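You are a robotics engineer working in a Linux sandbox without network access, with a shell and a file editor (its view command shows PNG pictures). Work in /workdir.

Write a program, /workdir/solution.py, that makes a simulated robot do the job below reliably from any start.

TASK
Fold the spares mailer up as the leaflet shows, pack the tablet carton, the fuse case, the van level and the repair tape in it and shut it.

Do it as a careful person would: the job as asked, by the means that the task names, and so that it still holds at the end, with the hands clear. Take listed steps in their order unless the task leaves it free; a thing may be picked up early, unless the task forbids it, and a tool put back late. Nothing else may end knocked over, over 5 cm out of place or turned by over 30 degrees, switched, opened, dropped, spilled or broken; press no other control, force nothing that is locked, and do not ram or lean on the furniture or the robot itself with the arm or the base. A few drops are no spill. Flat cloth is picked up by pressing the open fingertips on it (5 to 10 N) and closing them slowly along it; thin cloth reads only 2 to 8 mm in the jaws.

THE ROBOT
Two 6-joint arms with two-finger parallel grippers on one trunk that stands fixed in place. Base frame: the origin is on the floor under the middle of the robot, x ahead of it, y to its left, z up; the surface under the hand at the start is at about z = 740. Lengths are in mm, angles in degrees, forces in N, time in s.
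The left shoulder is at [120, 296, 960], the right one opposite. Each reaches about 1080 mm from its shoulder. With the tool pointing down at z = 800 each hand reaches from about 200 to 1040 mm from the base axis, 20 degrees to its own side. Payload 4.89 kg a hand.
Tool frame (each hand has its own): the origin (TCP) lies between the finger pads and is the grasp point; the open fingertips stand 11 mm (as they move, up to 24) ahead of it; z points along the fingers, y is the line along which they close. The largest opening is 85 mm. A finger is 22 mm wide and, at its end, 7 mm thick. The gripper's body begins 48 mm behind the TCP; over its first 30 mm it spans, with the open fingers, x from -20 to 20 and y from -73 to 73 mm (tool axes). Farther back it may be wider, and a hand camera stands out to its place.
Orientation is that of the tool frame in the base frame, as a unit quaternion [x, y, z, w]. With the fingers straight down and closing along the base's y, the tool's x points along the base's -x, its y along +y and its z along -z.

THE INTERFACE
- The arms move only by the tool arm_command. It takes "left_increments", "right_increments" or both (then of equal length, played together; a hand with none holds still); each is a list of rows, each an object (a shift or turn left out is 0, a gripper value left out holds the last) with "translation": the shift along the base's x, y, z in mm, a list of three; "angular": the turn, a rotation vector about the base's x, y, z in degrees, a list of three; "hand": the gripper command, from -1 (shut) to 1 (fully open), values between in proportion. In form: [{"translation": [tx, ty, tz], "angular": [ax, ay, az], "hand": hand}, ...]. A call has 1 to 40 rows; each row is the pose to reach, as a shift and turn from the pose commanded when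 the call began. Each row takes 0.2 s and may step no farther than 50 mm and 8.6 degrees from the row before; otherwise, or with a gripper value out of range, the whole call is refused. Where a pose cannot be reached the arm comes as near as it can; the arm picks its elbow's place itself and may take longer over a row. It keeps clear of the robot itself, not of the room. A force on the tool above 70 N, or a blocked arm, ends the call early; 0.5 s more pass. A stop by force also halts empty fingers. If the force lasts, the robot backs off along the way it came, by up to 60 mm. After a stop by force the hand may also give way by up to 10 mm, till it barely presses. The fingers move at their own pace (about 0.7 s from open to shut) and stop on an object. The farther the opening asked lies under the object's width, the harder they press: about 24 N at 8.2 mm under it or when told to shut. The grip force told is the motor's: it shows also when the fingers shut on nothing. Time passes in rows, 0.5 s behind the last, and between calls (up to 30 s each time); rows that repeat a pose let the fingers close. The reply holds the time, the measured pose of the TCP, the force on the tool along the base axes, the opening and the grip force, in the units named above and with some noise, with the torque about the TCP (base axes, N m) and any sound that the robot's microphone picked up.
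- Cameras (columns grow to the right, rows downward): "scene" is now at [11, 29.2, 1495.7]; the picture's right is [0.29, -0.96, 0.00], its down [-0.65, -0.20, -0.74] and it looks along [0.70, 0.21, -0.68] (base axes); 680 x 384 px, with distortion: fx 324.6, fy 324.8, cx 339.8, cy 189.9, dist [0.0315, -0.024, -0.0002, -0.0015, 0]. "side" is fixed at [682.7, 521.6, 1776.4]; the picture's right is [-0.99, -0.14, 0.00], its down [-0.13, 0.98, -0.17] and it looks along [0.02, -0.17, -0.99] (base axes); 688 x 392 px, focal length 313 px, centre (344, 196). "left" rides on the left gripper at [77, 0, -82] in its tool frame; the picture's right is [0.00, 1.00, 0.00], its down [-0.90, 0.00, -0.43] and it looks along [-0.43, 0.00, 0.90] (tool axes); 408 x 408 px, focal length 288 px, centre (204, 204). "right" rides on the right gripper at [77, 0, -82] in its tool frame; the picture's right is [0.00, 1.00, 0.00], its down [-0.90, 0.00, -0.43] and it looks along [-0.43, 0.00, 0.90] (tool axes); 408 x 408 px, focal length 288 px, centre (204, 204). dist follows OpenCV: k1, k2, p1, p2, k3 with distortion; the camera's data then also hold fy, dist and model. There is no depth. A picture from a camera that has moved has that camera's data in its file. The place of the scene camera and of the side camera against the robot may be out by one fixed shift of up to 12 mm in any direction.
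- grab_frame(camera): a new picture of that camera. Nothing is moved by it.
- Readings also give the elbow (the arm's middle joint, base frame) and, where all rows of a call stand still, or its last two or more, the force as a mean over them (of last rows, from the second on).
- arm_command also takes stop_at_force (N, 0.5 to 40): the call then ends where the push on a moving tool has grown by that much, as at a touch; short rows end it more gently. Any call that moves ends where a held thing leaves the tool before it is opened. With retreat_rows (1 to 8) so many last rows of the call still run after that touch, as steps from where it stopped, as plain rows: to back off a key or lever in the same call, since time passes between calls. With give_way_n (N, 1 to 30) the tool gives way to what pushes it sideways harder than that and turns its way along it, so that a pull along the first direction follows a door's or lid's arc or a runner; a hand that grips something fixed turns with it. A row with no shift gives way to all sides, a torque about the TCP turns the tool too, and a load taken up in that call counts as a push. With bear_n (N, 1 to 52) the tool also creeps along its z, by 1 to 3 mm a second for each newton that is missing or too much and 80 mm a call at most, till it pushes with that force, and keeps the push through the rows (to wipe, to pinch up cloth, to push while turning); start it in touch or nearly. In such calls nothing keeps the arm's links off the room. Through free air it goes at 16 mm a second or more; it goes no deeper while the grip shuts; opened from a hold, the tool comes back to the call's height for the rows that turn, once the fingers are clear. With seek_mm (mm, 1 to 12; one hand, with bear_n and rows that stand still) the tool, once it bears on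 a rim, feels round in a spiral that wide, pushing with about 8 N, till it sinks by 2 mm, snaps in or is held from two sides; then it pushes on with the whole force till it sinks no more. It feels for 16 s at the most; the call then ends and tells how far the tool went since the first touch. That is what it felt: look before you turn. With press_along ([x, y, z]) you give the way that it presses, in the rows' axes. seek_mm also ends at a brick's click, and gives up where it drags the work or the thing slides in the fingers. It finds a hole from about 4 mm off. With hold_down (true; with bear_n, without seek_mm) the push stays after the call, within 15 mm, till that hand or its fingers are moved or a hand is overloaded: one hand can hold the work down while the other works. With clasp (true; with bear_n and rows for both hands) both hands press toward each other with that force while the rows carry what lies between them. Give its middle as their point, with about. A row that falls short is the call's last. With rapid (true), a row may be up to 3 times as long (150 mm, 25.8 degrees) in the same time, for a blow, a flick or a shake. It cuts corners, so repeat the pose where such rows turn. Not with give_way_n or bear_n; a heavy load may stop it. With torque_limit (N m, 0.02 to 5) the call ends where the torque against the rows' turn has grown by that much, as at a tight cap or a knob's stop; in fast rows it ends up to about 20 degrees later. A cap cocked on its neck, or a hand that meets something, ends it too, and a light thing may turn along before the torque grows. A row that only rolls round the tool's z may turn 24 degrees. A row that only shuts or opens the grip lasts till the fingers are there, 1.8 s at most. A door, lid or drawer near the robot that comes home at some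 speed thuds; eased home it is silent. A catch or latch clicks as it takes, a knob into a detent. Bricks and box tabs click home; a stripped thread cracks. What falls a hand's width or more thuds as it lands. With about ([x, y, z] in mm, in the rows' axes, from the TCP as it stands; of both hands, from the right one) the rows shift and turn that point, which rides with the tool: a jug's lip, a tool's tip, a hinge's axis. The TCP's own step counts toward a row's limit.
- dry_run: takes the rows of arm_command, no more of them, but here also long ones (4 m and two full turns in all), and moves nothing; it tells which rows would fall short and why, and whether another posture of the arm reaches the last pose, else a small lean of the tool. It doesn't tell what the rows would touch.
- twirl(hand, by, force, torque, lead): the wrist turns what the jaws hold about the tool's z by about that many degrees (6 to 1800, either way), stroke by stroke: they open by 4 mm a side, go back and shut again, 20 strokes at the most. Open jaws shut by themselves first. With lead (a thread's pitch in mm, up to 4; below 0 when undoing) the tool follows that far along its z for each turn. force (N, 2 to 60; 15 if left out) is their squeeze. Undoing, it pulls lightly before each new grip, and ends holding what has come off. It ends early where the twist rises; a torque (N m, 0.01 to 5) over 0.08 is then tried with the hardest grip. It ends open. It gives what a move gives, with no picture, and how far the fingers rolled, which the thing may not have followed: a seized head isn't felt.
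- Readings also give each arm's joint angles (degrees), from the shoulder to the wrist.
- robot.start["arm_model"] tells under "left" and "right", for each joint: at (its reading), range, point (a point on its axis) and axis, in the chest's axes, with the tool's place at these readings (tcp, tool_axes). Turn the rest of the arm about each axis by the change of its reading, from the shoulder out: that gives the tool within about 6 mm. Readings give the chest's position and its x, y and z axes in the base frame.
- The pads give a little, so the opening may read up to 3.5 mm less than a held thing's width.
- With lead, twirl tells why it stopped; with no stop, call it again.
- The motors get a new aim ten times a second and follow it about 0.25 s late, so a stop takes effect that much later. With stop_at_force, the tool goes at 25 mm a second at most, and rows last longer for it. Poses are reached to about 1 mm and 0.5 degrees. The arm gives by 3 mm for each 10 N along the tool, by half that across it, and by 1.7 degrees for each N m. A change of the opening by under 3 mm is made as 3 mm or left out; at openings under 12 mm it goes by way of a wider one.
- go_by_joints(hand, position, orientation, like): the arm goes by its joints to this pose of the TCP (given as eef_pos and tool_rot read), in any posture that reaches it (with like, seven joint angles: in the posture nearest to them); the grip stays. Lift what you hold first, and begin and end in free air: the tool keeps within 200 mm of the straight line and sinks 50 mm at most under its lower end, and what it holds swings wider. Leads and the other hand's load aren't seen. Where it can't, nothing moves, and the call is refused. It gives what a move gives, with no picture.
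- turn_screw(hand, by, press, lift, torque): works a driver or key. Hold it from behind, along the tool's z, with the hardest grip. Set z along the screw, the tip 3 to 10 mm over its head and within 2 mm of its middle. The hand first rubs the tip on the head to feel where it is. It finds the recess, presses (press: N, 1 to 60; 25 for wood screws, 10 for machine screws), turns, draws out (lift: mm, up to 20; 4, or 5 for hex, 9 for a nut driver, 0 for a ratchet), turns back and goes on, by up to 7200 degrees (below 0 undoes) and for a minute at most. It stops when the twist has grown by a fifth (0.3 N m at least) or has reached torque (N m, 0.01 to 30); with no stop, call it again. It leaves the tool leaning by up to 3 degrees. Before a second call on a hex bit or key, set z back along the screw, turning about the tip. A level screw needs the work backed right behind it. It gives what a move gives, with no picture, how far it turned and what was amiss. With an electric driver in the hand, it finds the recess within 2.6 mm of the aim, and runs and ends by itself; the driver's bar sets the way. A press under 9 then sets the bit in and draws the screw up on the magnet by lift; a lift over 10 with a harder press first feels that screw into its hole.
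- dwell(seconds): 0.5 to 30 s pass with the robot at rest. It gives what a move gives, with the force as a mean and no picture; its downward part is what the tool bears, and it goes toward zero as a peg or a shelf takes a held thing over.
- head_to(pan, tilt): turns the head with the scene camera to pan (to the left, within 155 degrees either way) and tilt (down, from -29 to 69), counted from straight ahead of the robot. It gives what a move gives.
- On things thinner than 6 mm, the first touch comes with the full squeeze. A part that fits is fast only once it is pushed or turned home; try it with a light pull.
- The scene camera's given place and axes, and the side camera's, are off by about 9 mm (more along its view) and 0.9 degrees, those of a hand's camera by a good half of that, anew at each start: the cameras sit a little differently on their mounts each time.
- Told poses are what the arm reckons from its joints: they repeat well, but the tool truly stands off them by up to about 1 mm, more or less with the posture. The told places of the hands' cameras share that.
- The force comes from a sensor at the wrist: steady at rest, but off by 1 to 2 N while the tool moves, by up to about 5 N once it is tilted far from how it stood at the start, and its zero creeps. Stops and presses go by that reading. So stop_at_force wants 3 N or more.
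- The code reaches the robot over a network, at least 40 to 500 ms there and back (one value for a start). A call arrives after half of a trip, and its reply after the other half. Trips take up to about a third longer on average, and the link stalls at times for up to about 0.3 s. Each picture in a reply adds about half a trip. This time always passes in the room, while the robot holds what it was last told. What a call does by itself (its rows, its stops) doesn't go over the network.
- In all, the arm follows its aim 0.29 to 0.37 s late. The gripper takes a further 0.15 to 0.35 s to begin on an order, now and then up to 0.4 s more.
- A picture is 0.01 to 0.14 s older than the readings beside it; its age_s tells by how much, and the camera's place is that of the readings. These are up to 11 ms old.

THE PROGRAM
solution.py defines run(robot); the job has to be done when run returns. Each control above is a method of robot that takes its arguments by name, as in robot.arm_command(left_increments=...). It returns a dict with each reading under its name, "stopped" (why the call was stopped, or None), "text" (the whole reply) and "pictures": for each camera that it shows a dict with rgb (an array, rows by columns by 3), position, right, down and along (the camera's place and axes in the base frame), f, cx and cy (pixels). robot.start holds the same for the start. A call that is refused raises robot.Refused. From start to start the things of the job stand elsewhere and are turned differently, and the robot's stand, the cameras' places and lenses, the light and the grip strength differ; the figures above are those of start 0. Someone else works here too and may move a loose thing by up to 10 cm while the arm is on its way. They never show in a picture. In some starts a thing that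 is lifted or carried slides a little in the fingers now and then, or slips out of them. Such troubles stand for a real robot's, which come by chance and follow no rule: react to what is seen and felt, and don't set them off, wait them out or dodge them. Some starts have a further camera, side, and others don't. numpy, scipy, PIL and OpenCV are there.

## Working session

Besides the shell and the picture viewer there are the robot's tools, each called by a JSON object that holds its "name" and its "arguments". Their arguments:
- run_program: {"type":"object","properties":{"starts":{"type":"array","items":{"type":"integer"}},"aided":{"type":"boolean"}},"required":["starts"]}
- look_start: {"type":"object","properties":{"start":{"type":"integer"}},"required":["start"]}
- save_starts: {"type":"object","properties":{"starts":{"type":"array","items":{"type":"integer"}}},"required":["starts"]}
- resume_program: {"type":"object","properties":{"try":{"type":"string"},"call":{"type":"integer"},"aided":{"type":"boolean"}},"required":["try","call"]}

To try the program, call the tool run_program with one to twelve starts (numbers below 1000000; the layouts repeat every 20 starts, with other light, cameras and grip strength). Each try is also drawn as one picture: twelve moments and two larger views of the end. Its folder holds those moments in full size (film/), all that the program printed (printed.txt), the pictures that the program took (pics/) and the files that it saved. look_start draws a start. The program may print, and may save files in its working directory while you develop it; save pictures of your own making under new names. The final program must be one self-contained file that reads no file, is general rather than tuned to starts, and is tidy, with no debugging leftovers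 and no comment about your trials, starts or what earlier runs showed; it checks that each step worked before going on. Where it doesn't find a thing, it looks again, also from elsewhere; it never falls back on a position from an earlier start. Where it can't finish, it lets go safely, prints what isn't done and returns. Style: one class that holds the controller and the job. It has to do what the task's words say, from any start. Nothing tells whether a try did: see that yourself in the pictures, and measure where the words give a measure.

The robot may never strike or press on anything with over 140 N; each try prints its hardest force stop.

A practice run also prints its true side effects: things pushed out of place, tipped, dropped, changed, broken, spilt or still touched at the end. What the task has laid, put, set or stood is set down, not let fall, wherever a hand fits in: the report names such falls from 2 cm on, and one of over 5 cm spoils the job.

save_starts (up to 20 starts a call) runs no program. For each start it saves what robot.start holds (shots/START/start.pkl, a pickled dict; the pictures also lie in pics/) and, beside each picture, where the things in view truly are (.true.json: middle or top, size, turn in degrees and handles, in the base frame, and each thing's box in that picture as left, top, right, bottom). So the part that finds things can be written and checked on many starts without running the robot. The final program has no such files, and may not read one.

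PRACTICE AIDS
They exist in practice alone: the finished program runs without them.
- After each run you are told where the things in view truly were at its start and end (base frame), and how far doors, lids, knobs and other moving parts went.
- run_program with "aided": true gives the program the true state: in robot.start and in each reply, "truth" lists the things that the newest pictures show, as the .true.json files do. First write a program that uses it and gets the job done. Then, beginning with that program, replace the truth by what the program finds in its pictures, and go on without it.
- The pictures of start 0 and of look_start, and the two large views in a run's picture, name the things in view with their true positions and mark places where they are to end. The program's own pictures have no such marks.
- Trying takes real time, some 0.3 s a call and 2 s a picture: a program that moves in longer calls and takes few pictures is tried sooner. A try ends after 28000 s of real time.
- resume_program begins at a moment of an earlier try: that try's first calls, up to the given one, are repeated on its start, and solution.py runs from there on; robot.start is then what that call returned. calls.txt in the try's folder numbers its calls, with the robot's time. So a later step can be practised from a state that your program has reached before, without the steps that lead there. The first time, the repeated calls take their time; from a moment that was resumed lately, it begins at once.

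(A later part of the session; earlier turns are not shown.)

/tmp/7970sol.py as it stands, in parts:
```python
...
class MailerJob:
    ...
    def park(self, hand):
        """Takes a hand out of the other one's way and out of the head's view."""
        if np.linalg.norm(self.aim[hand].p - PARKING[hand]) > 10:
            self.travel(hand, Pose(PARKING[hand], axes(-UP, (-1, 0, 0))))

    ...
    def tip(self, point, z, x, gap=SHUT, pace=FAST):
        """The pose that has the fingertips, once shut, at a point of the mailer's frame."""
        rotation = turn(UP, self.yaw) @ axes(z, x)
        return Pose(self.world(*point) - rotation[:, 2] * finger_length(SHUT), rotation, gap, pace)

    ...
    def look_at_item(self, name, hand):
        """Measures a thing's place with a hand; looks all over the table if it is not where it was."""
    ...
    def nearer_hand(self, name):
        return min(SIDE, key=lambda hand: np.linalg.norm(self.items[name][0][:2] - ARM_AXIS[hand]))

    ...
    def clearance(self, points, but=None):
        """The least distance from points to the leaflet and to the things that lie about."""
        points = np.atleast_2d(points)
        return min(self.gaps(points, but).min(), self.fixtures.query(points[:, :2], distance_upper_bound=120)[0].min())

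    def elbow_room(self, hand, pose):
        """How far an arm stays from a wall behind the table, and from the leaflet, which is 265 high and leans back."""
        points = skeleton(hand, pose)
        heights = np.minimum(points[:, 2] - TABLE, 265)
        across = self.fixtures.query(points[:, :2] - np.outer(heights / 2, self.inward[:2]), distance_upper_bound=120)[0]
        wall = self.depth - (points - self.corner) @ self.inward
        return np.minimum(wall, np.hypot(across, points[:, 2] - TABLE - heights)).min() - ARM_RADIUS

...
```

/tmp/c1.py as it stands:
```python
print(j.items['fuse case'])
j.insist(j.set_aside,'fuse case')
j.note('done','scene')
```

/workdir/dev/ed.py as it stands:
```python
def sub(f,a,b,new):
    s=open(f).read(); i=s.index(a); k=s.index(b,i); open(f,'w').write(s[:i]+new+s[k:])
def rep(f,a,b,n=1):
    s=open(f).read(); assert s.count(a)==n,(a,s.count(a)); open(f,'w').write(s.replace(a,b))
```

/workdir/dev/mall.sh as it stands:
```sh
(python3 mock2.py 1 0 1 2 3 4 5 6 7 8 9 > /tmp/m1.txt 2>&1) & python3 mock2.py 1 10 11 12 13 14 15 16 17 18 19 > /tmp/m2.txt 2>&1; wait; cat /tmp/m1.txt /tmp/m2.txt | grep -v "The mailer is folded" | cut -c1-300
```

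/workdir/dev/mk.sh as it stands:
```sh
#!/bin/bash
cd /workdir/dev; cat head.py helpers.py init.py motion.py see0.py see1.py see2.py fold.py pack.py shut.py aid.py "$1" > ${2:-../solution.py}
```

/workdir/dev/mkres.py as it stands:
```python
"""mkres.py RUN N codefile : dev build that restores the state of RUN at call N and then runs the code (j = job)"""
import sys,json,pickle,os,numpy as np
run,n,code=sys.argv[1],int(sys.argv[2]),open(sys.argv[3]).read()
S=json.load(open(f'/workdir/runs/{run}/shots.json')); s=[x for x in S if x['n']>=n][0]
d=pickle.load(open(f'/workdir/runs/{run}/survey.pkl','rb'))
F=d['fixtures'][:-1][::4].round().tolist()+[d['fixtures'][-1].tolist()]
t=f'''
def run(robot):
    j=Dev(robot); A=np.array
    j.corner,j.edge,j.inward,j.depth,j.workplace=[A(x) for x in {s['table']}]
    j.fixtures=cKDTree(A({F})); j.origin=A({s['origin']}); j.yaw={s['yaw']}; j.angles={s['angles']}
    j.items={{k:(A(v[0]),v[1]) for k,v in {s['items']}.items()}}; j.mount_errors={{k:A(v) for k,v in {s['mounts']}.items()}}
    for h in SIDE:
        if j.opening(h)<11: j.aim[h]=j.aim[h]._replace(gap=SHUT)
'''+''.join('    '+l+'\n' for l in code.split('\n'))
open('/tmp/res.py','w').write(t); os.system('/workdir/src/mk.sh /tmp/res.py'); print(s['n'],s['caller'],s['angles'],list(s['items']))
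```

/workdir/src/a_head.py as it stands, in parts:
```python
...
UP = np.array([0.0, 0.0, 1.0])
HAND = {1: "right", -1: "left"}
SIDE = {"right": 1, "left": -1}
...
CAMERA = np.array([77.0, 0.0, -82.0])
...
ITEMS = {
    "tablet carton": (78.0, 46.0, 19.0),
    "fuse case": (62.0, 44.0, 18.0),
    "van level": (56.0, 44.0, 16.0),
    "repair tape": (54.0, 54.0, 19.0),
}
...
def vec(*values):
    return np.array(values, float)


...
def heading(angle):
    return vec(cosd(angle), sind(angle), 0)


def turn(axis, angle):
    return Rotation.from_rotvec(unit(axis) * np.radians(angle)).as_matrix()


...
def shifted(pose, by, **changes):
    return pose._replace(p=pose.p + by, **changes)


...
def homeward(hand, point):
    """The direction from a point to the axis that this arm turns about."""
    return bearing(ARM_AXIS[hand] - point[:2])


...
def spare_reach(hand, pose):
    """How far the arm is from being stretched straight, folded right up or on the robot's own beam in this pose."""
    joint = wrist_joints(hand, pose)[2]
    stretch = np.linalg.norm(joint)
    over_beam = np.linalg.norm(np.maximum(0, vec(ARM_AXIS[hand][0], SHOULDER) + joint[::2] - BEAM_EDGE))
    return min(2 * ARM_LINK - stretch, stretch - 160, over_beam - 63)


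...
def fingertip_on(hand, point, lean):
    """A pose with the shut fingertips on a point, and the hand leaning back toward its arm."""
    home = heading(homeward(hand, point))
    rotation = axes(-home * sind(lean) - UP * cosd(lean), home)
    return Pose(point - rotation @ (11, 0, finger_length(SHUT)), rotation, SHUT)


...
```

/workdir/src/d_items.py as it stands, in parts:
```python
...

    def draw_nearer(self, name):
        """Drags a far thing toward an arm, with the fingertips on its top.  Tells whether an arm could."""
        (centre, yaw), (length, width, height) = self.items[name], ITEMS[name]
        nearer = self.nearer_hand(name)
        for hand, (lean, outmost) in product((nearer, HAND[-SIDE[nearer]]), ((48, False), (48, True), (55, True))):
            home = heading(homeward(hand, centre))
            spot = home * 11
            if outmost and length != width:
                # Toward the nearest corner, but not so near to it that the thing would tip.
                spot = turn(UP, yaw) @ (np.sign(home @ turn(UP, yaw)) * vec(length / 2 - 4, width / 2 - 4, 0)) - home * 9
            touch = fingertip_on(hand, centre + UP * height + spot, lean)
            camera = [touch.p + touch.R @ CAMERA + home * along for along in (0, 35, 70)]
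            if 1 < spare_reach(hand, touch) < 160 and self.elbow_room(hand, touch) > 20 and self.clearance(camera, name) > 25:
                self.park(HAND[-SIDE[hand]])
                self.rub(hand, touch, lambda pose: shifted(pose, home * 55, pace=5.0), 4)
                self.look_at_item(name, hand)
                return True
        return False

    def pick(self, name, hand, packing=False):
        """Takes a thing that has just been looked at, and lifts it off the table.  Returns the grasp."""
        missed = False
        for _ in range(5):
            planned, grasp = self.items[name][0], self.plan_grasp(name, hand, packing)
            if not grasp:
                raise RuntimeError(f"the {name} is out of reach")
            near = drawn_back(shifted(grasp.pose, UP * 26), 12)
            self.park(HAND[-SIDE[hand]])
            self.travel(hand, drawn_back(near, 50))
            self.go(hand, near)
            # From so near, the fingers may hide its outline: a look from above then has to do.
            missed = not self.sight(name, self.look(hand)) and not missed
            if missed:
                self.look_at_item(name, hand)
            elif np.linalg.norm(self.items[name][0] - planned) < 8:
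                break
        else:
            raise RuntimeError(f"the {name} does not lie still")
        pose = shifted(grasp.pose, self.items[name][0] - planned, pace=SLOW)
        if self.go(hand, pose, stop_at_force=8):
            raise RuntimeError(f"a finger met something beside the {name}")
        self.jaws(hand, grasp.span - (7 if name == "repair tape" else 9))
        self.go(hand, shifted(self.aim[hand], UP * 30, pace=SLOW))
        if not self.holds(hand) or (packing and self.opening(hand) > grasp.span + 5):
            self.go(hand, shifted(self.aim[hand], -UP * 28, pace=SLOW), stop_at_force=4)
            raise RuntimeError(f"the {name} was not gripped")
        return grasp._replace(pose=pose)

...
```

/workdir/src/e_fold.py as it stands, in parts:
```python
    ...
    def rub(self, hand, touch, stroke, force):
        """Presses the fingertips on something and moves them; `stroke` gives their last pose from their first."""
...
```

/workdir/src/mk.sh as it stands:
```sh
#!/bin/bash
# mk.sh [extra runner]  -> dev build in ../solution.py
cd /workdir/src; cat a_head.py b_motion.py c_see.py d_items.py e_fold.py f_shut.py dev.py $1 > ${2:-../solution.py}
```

```bash
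cd /workdir/src; PYTHONPATH=../dev python3 - <<'E'
from ed import *
sub('d_items.py','    def draw_nearer','    def pick(','''    def draw_nearer(self, name):
        """Drags a far thing toward an arm, with the fingertips on its top.  Tells whether an arm could."""
        (centre, yaw), (length, width, height) = self.items[name], ITEMS[name]
        nearer = self.nearer_hand(name)
        for (lean, stroke), hand in product(((48, 55), (48, 30), (55, 30)), (nearer, HAND[-SIDE[nearer]])):
            home = heading(homeward(hand, centre))
            spot = -home * 12
            if stroke < 55:
                # At the end of the arm's reach: toward the nearest corner, but not so near that the thing would tip.
                corner = turn(UP, yaw) @ (np.sign(home @ turn(UP, yaw)) * vec(length / 2 - 4, width / 2 - 4, 0))
                spot = (home * length / 2 if length == width else corner) - home * 9
            touch = fingertip_on(hand, centre + UP * height + spot, lean)
            camera = [touch.p + touch.R @ CAMERA + home * along for along in (0, 35, 70)]
            if 1 < spare_reach(hand, touch) < 160 and self.elbow_room(hand, touch) > 20 and self.clearance(camera, name) > 25:
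                self.park(HAND[-SIDE[hand]])
                self.rub(hand, touch, lambda pose: shifted(pose, home * stroke, pace=5.0), 4)
                self.look_at_item(name, hand)
                return True
        return False

''')
E
grep -n "def draw_nearer" -A24 d_items.py | tail -8; cd ../dev; python3 mkres.py 032_start114 173 /tmp/c1.py
```

```text
57-                return True
58-        return False
59-
60-    def pick(self, name, hand, packing=False):
61-        """Takes a thing that has just been looked at, and lifts it off the table.  Returns the grasp."""
62-        missed = False
63-        for _ in range(5):
64-            planned, grasp = self.items[name][0], self.plan_grasp(name, hand, packing)
173 ['look', 'watch', '<genexpr>', 'look_at_item', 'set_aside', 'insist'] {'base': 0.0, 'front': 86.0, 'back': 0.0, 'lid': 0.0, 'tuck': 0.0, 'right front ear': 82.0, 'right back ear': 0.0, 'right outer wall': 0.0, 'right wall top': 0.0, 'right inner wall': 0.0, 'right wing': 0.0, 'left front ear': 0.0, 'left back ear': 0.0, 'left outer wall': 0.0, 'left wall top': 0.0, 'left inner wall': 0.0, 'left wing': 0.0} ['tablet carton', 'fuse case', 'van level', 'repair tape']
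```

{"name": "resume_program", "arguments": {"try": "032_start114", "call": 173, "aided": true}}

```text
start 114: the program ran to its end; ended at 393 s after 32 calls; force stops 0; side effects: none; picture: runs/033_start114/film.png
truly, at the start (base frame, mm): spares mailer middle [834.0, 398.0, 741.0], turned 124.0 degrees; tablet carton middle [951.0, 621.0, 749.0], turned -82.0 degrees; spares mailer inside top [831.0, 396.0, 743.0], turned 124.0 degrees; fuse case middle [1100.0, 469.0, 749.0], turned 57.0 degrees; van level middle [649.0, 77.0, 748.0], turned -46.0 degrees; repair tape middle [755.0, 73.0, 749.0], turned -153.0 degrees; spares mailer right lid wing middle [632.0, 392.0, 741.0], turned to 0.0 degrees (shut 90.0, open 0.0); spares mailer right back ear middle [697.0, 450.0, 741.0], turned to 0.0 degrees (shut 90.0, open 0.0); spares mailer right inner wall middle [727.0, 557.0, 741.0], turned to -0.0 degrees (shut 90.0, open 0.0); spares mailer right wall top middle [744.0, 530.0, 741.0], turned to -0.0 degrees (shut 90.0, open 0.0); spares mailer right outer wall middle [763.0, 504.0, 741.0], turned to -0.0 degrees (shut 90.0, open 0.0); spares mailer lid middle [694.0, 303.0, 741.0], turned to -0.0 degrees (shut 90.0, open 0.0); spares mailer tuck flap middle [628.0, 258.0, 741.0], turned to -0.0 degrees (shut 90.0, open 0.0); spares mailer back wall middle [763.0, 350.0, 741.0], turned to -0.0 degrees (shut 90.0, open 0.0); spares mailer right front ear middle [837.0, 545.0, 741.0], turned to -0.0 degrees (shut 90.0, open 0.0); spares mailer left lid wing middle [754.0, 213.0, 741.0], turned to 0.0 degrees (shut 90.0, open 0.0)
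truly, at the end (base frame, mm): spares mailer middle [519.0, 50.0, 742.0], turned -90.0 degrees; tablet carton middle [700.0, -211.0, 749.0], turned 135.0 degrees; spares mailer inside top [523.0, 50.0, 743.0], turned -90.0 degrees; fuse case middle [703.0, 280.0, 749.0], turned 4.0 degrees; van level middle [821.0, -179.0, 748.0], turned 17.0 degrees; repair tape middle [792.0, -289.0, 749.0], turned -179.0 degrees; spares mailer right inner wall middle [520.0, -142.0, 742.0], turned to -0.0 degrees (shut 90.0, open 0.0); spares mailer right wall top middle [519.0, -110.0, 742.0], turned to -0.0 degrees (shut 90.0, open 0.0); spares mailer right front ear middle [485.0, -43.0, 772.0], turned to 93.1 degrees (shut 90.0, open 0.0); spares mailer right outer wall middle [519.0, -77.0, 742.0], turned to 0.0 degrees (shut 90.0, open 0.0); spares mailer right back ear middle [604.0, -70.0, 742.0], turned to 0.3 degrees (shut 90.0, open 0.0)
truly, parts that move: spares mailer right lid wing turns from 90 (shut) to 0 (open) degrees: 0 at the start, 0 to 0 on the way, 0 at the end; spares mailer right back ear turns from 90 (shut) to 0 (open) degrees: 0 at the start, 0 to 0.3 on the way, 0.3 at the end; spares mailer right inner wall turns from 90 (shut) to 0 (open) degrees: -0 at the start, -0 to -0 on the way, -0 at the end; spares mailer right wall top turns from 90 (shut) to 0 (open) degrees: -0 at the start, -0 to -0 on the way, -0 at the end; spares mailer right outer wall turns from 90 (shut) to 0 (open) degrees: -0 at the start, -0 to -0 on the way, 0 at the end; spares mailer lid turns from 90 (shut) to 0 (open) degrees: -0 at the start, -0 to 0.1 on the way, 0.1 at the end; spares mailer tuck flap turns from 90 (shut) to 0 (open) degrees: -0 at the start, -0 to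 0.2 on the way, 0.2 at the end; spares mailer back wall turns from 90 (shut) to 0 (open) degrees: -0 at the start, -0 to 4.1 on the way, 0.1 at the end
```

```bash
cd /workdir; cat runs/033_start114/log.txt | cut -c1-200; cd dev; bash mall.sh 2>&1 | tail -30
```

```text
(array([1157.1,  483.7,  740. ]), 55.007965087890625)
3 t347 sight fc True [ 0.6 -0.9] -1
   MOVED 6 fuse case [-29.  -2.   0.]
11 t359 sight fc True [-0.4 -0.8] 0
11 t359 draw_nearer['fuse case']   | L [ 1. -0. -1.] 85.1 R [-0.  0. -0.] 84.7
   MOVED 14 fuse case [-30.  -2.   0.]
19 t370 sight fc True [ 0.6 -1.1] 0
19 t370 draw_nearer['fuse case']   | L [ 1.  0. -1.] 85.1 R [-0. -1. -0.] 84.7
23 t374 sight fc True [-0.1 -1. ] -1
26 t380 pick['fuse case', 'left']   | L [ 0.  0. -1.] 49.5 R [ 0. -0.  0.] 84.7
30 t389 set_down['fuse case', 'left', 20]   | L [ 1.  0. -1.] 70.4 R [ 0. -0.  0.] 84.7
32 t393 done off [-2.4  0.3] -0.2 tilt 0 rfe=93  | L [ 0. -0. -1.] 70.4 R [ 0. -0.  0.] 84.7
   fc l0/c0->[ 660 -140], vl r0/c0->[ 780 -120], rt r0/c0->[ 660 -260], slide -105,-0 clear 93, slide -25,0 clear 117, route 59 [480  90], tc l37/c82->[660 320] | t 781
== start 8
   vl r0/c0->[ 710 -210], rt r0/c0->[ 720 -310], slide -174,0 clear 54, slide -94,0 clear 104, slide -14,0 clear 116, route 84 [500  50], tc l22/c22->[680 280], fc l22/c28->[790 220] | t 801
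== start 9
      call 116 4 ['pick:904', 'set_aside:993', 'bring_nearer:1024'] {'right leaflet': (8.0, 3)} {}
      call 117 1 ['pick:906', 'set_aside:993', 'bring_nearer:1024'] {'right leaflet': (8.0, 0)} {}
      call 118 3 ['pick:907', 'set_aside:993', 'bring_nearer:1024'] {'right leaflet': (12.1, 0)} {}
      call 217 15 ['travel:442', 'watch:516', 'look_at_item:761'] {'right wall': (11.3, 10)} {}
   tc l12/c18->[310  80], vl l0/c0->[320 -40], rt l0/c0->[ 390 -120], twist 39 clear 158, slide -30,-0 clear 169, route 44 [520 100], fc r43/c304->[890 200] | t 797
== start 10
   vl r0/c0->[ 730 -190], slide -144,20 clear 44, slide -65,10 clear 42, rt r12/c12->[ 710 -300], route 60 [500  40], fc l12/c12->[680 270], drag l tc, tc l30/c81->[790 210] | t 799
== start 11
   vl r0/c0->[ 740 -170], rt r0/c0->[ 690 -270], slide -80,10 clear 19, route 74 [490  50], tc l0/c0->[670 280], fc l37/c58->[840 170] | t 764
== start 12
   vl r0/c0->[ 720 -280], slide -78,-0 clear 79, route 45 [540 -50], rt r12/c12->[ 830 -220], fc l30/c36->[740 180], tc l22/c28->[840 110] | t 762
== start 13
   vl r0/c0->[ 740 -170], rt r0/c0->[ 680 -270], slide -60,-0 clear 109, route 54 [500  60], fc l37/c43->[680 290], tc l37/c67->[840 200] | t 765
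== start 14
      call 36 11 ['travel:442', 'pick:893', 'set_aside:993'] {'left limit2': (5.6, 10)} {}
   tc l0/c0->[ 690 -170], vl r0/c0->[ 810 -160], rt r0/c0->[ 760 -270], twist 45 clear 130, twist 39 clear 71, slide -127,-0 clear 212, slide -47,-0 clear 245, route 53 [510  60], fc l43/c79->[690 290] | t 830
== start 15
   vl r0/c0->[ 720 -200], rt r0/c0->[ 810 -130], slide -81,-0 clear 134, route 57 [500  30], tc l43/c84->[680 260], fc l30/c60->[790 200] | t 770
== start 16
   fc l12/c12->[ 680 -180], vl r0/c0->[ 780 -140], rt r0/c0->[ 760 -250], slide -127,0 clear 85, slide -47,0 clear 95, route 68 [500  60], tc l43/c49->[680 290] | t 784
== start 17
   fc l12/c12->[ 680 -170], vl r0/c0->[ 760 -240], rt r0/c0->[ 760 -340], slide -98,-0 clear 99, slide -18,-0 clear 99, route 59 [500  60], tc l22/c22->[680 290] | t 780
== start 18
   vl r0/c0->[ 700 -260], rt r0/c0->[ 800 -200], slide -162,-0 clear 57, slide -82,-0 clear 93, route 78 [510  40], fc l0/c6->[690 270], tc l30/c36->[800 210] | t 776
== start 19
   fc l12/c42->[ 690 -180], rt r0/c0->[ 750 -260], slide -81,50 clear 93, slide -13,10 clear 84, vl r0/c0->[ 750 -370], route 51 [510  60], tc l22/c28->[690 290] | t 786
```

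```bash
cd /workdir/src; ./mk.sh; tail -3 ../solution.py
```

```text
            super().survey(); pickle.dump(dict(corner=j.corner,edge=j.edge,inward=j.inward,depth=j.depth,fixtures=j.fixtures.data,workplace=j.workplace),open('survey.pkl','wb'))
    j=J(robot); j.run(); j.note('end','scene')
```

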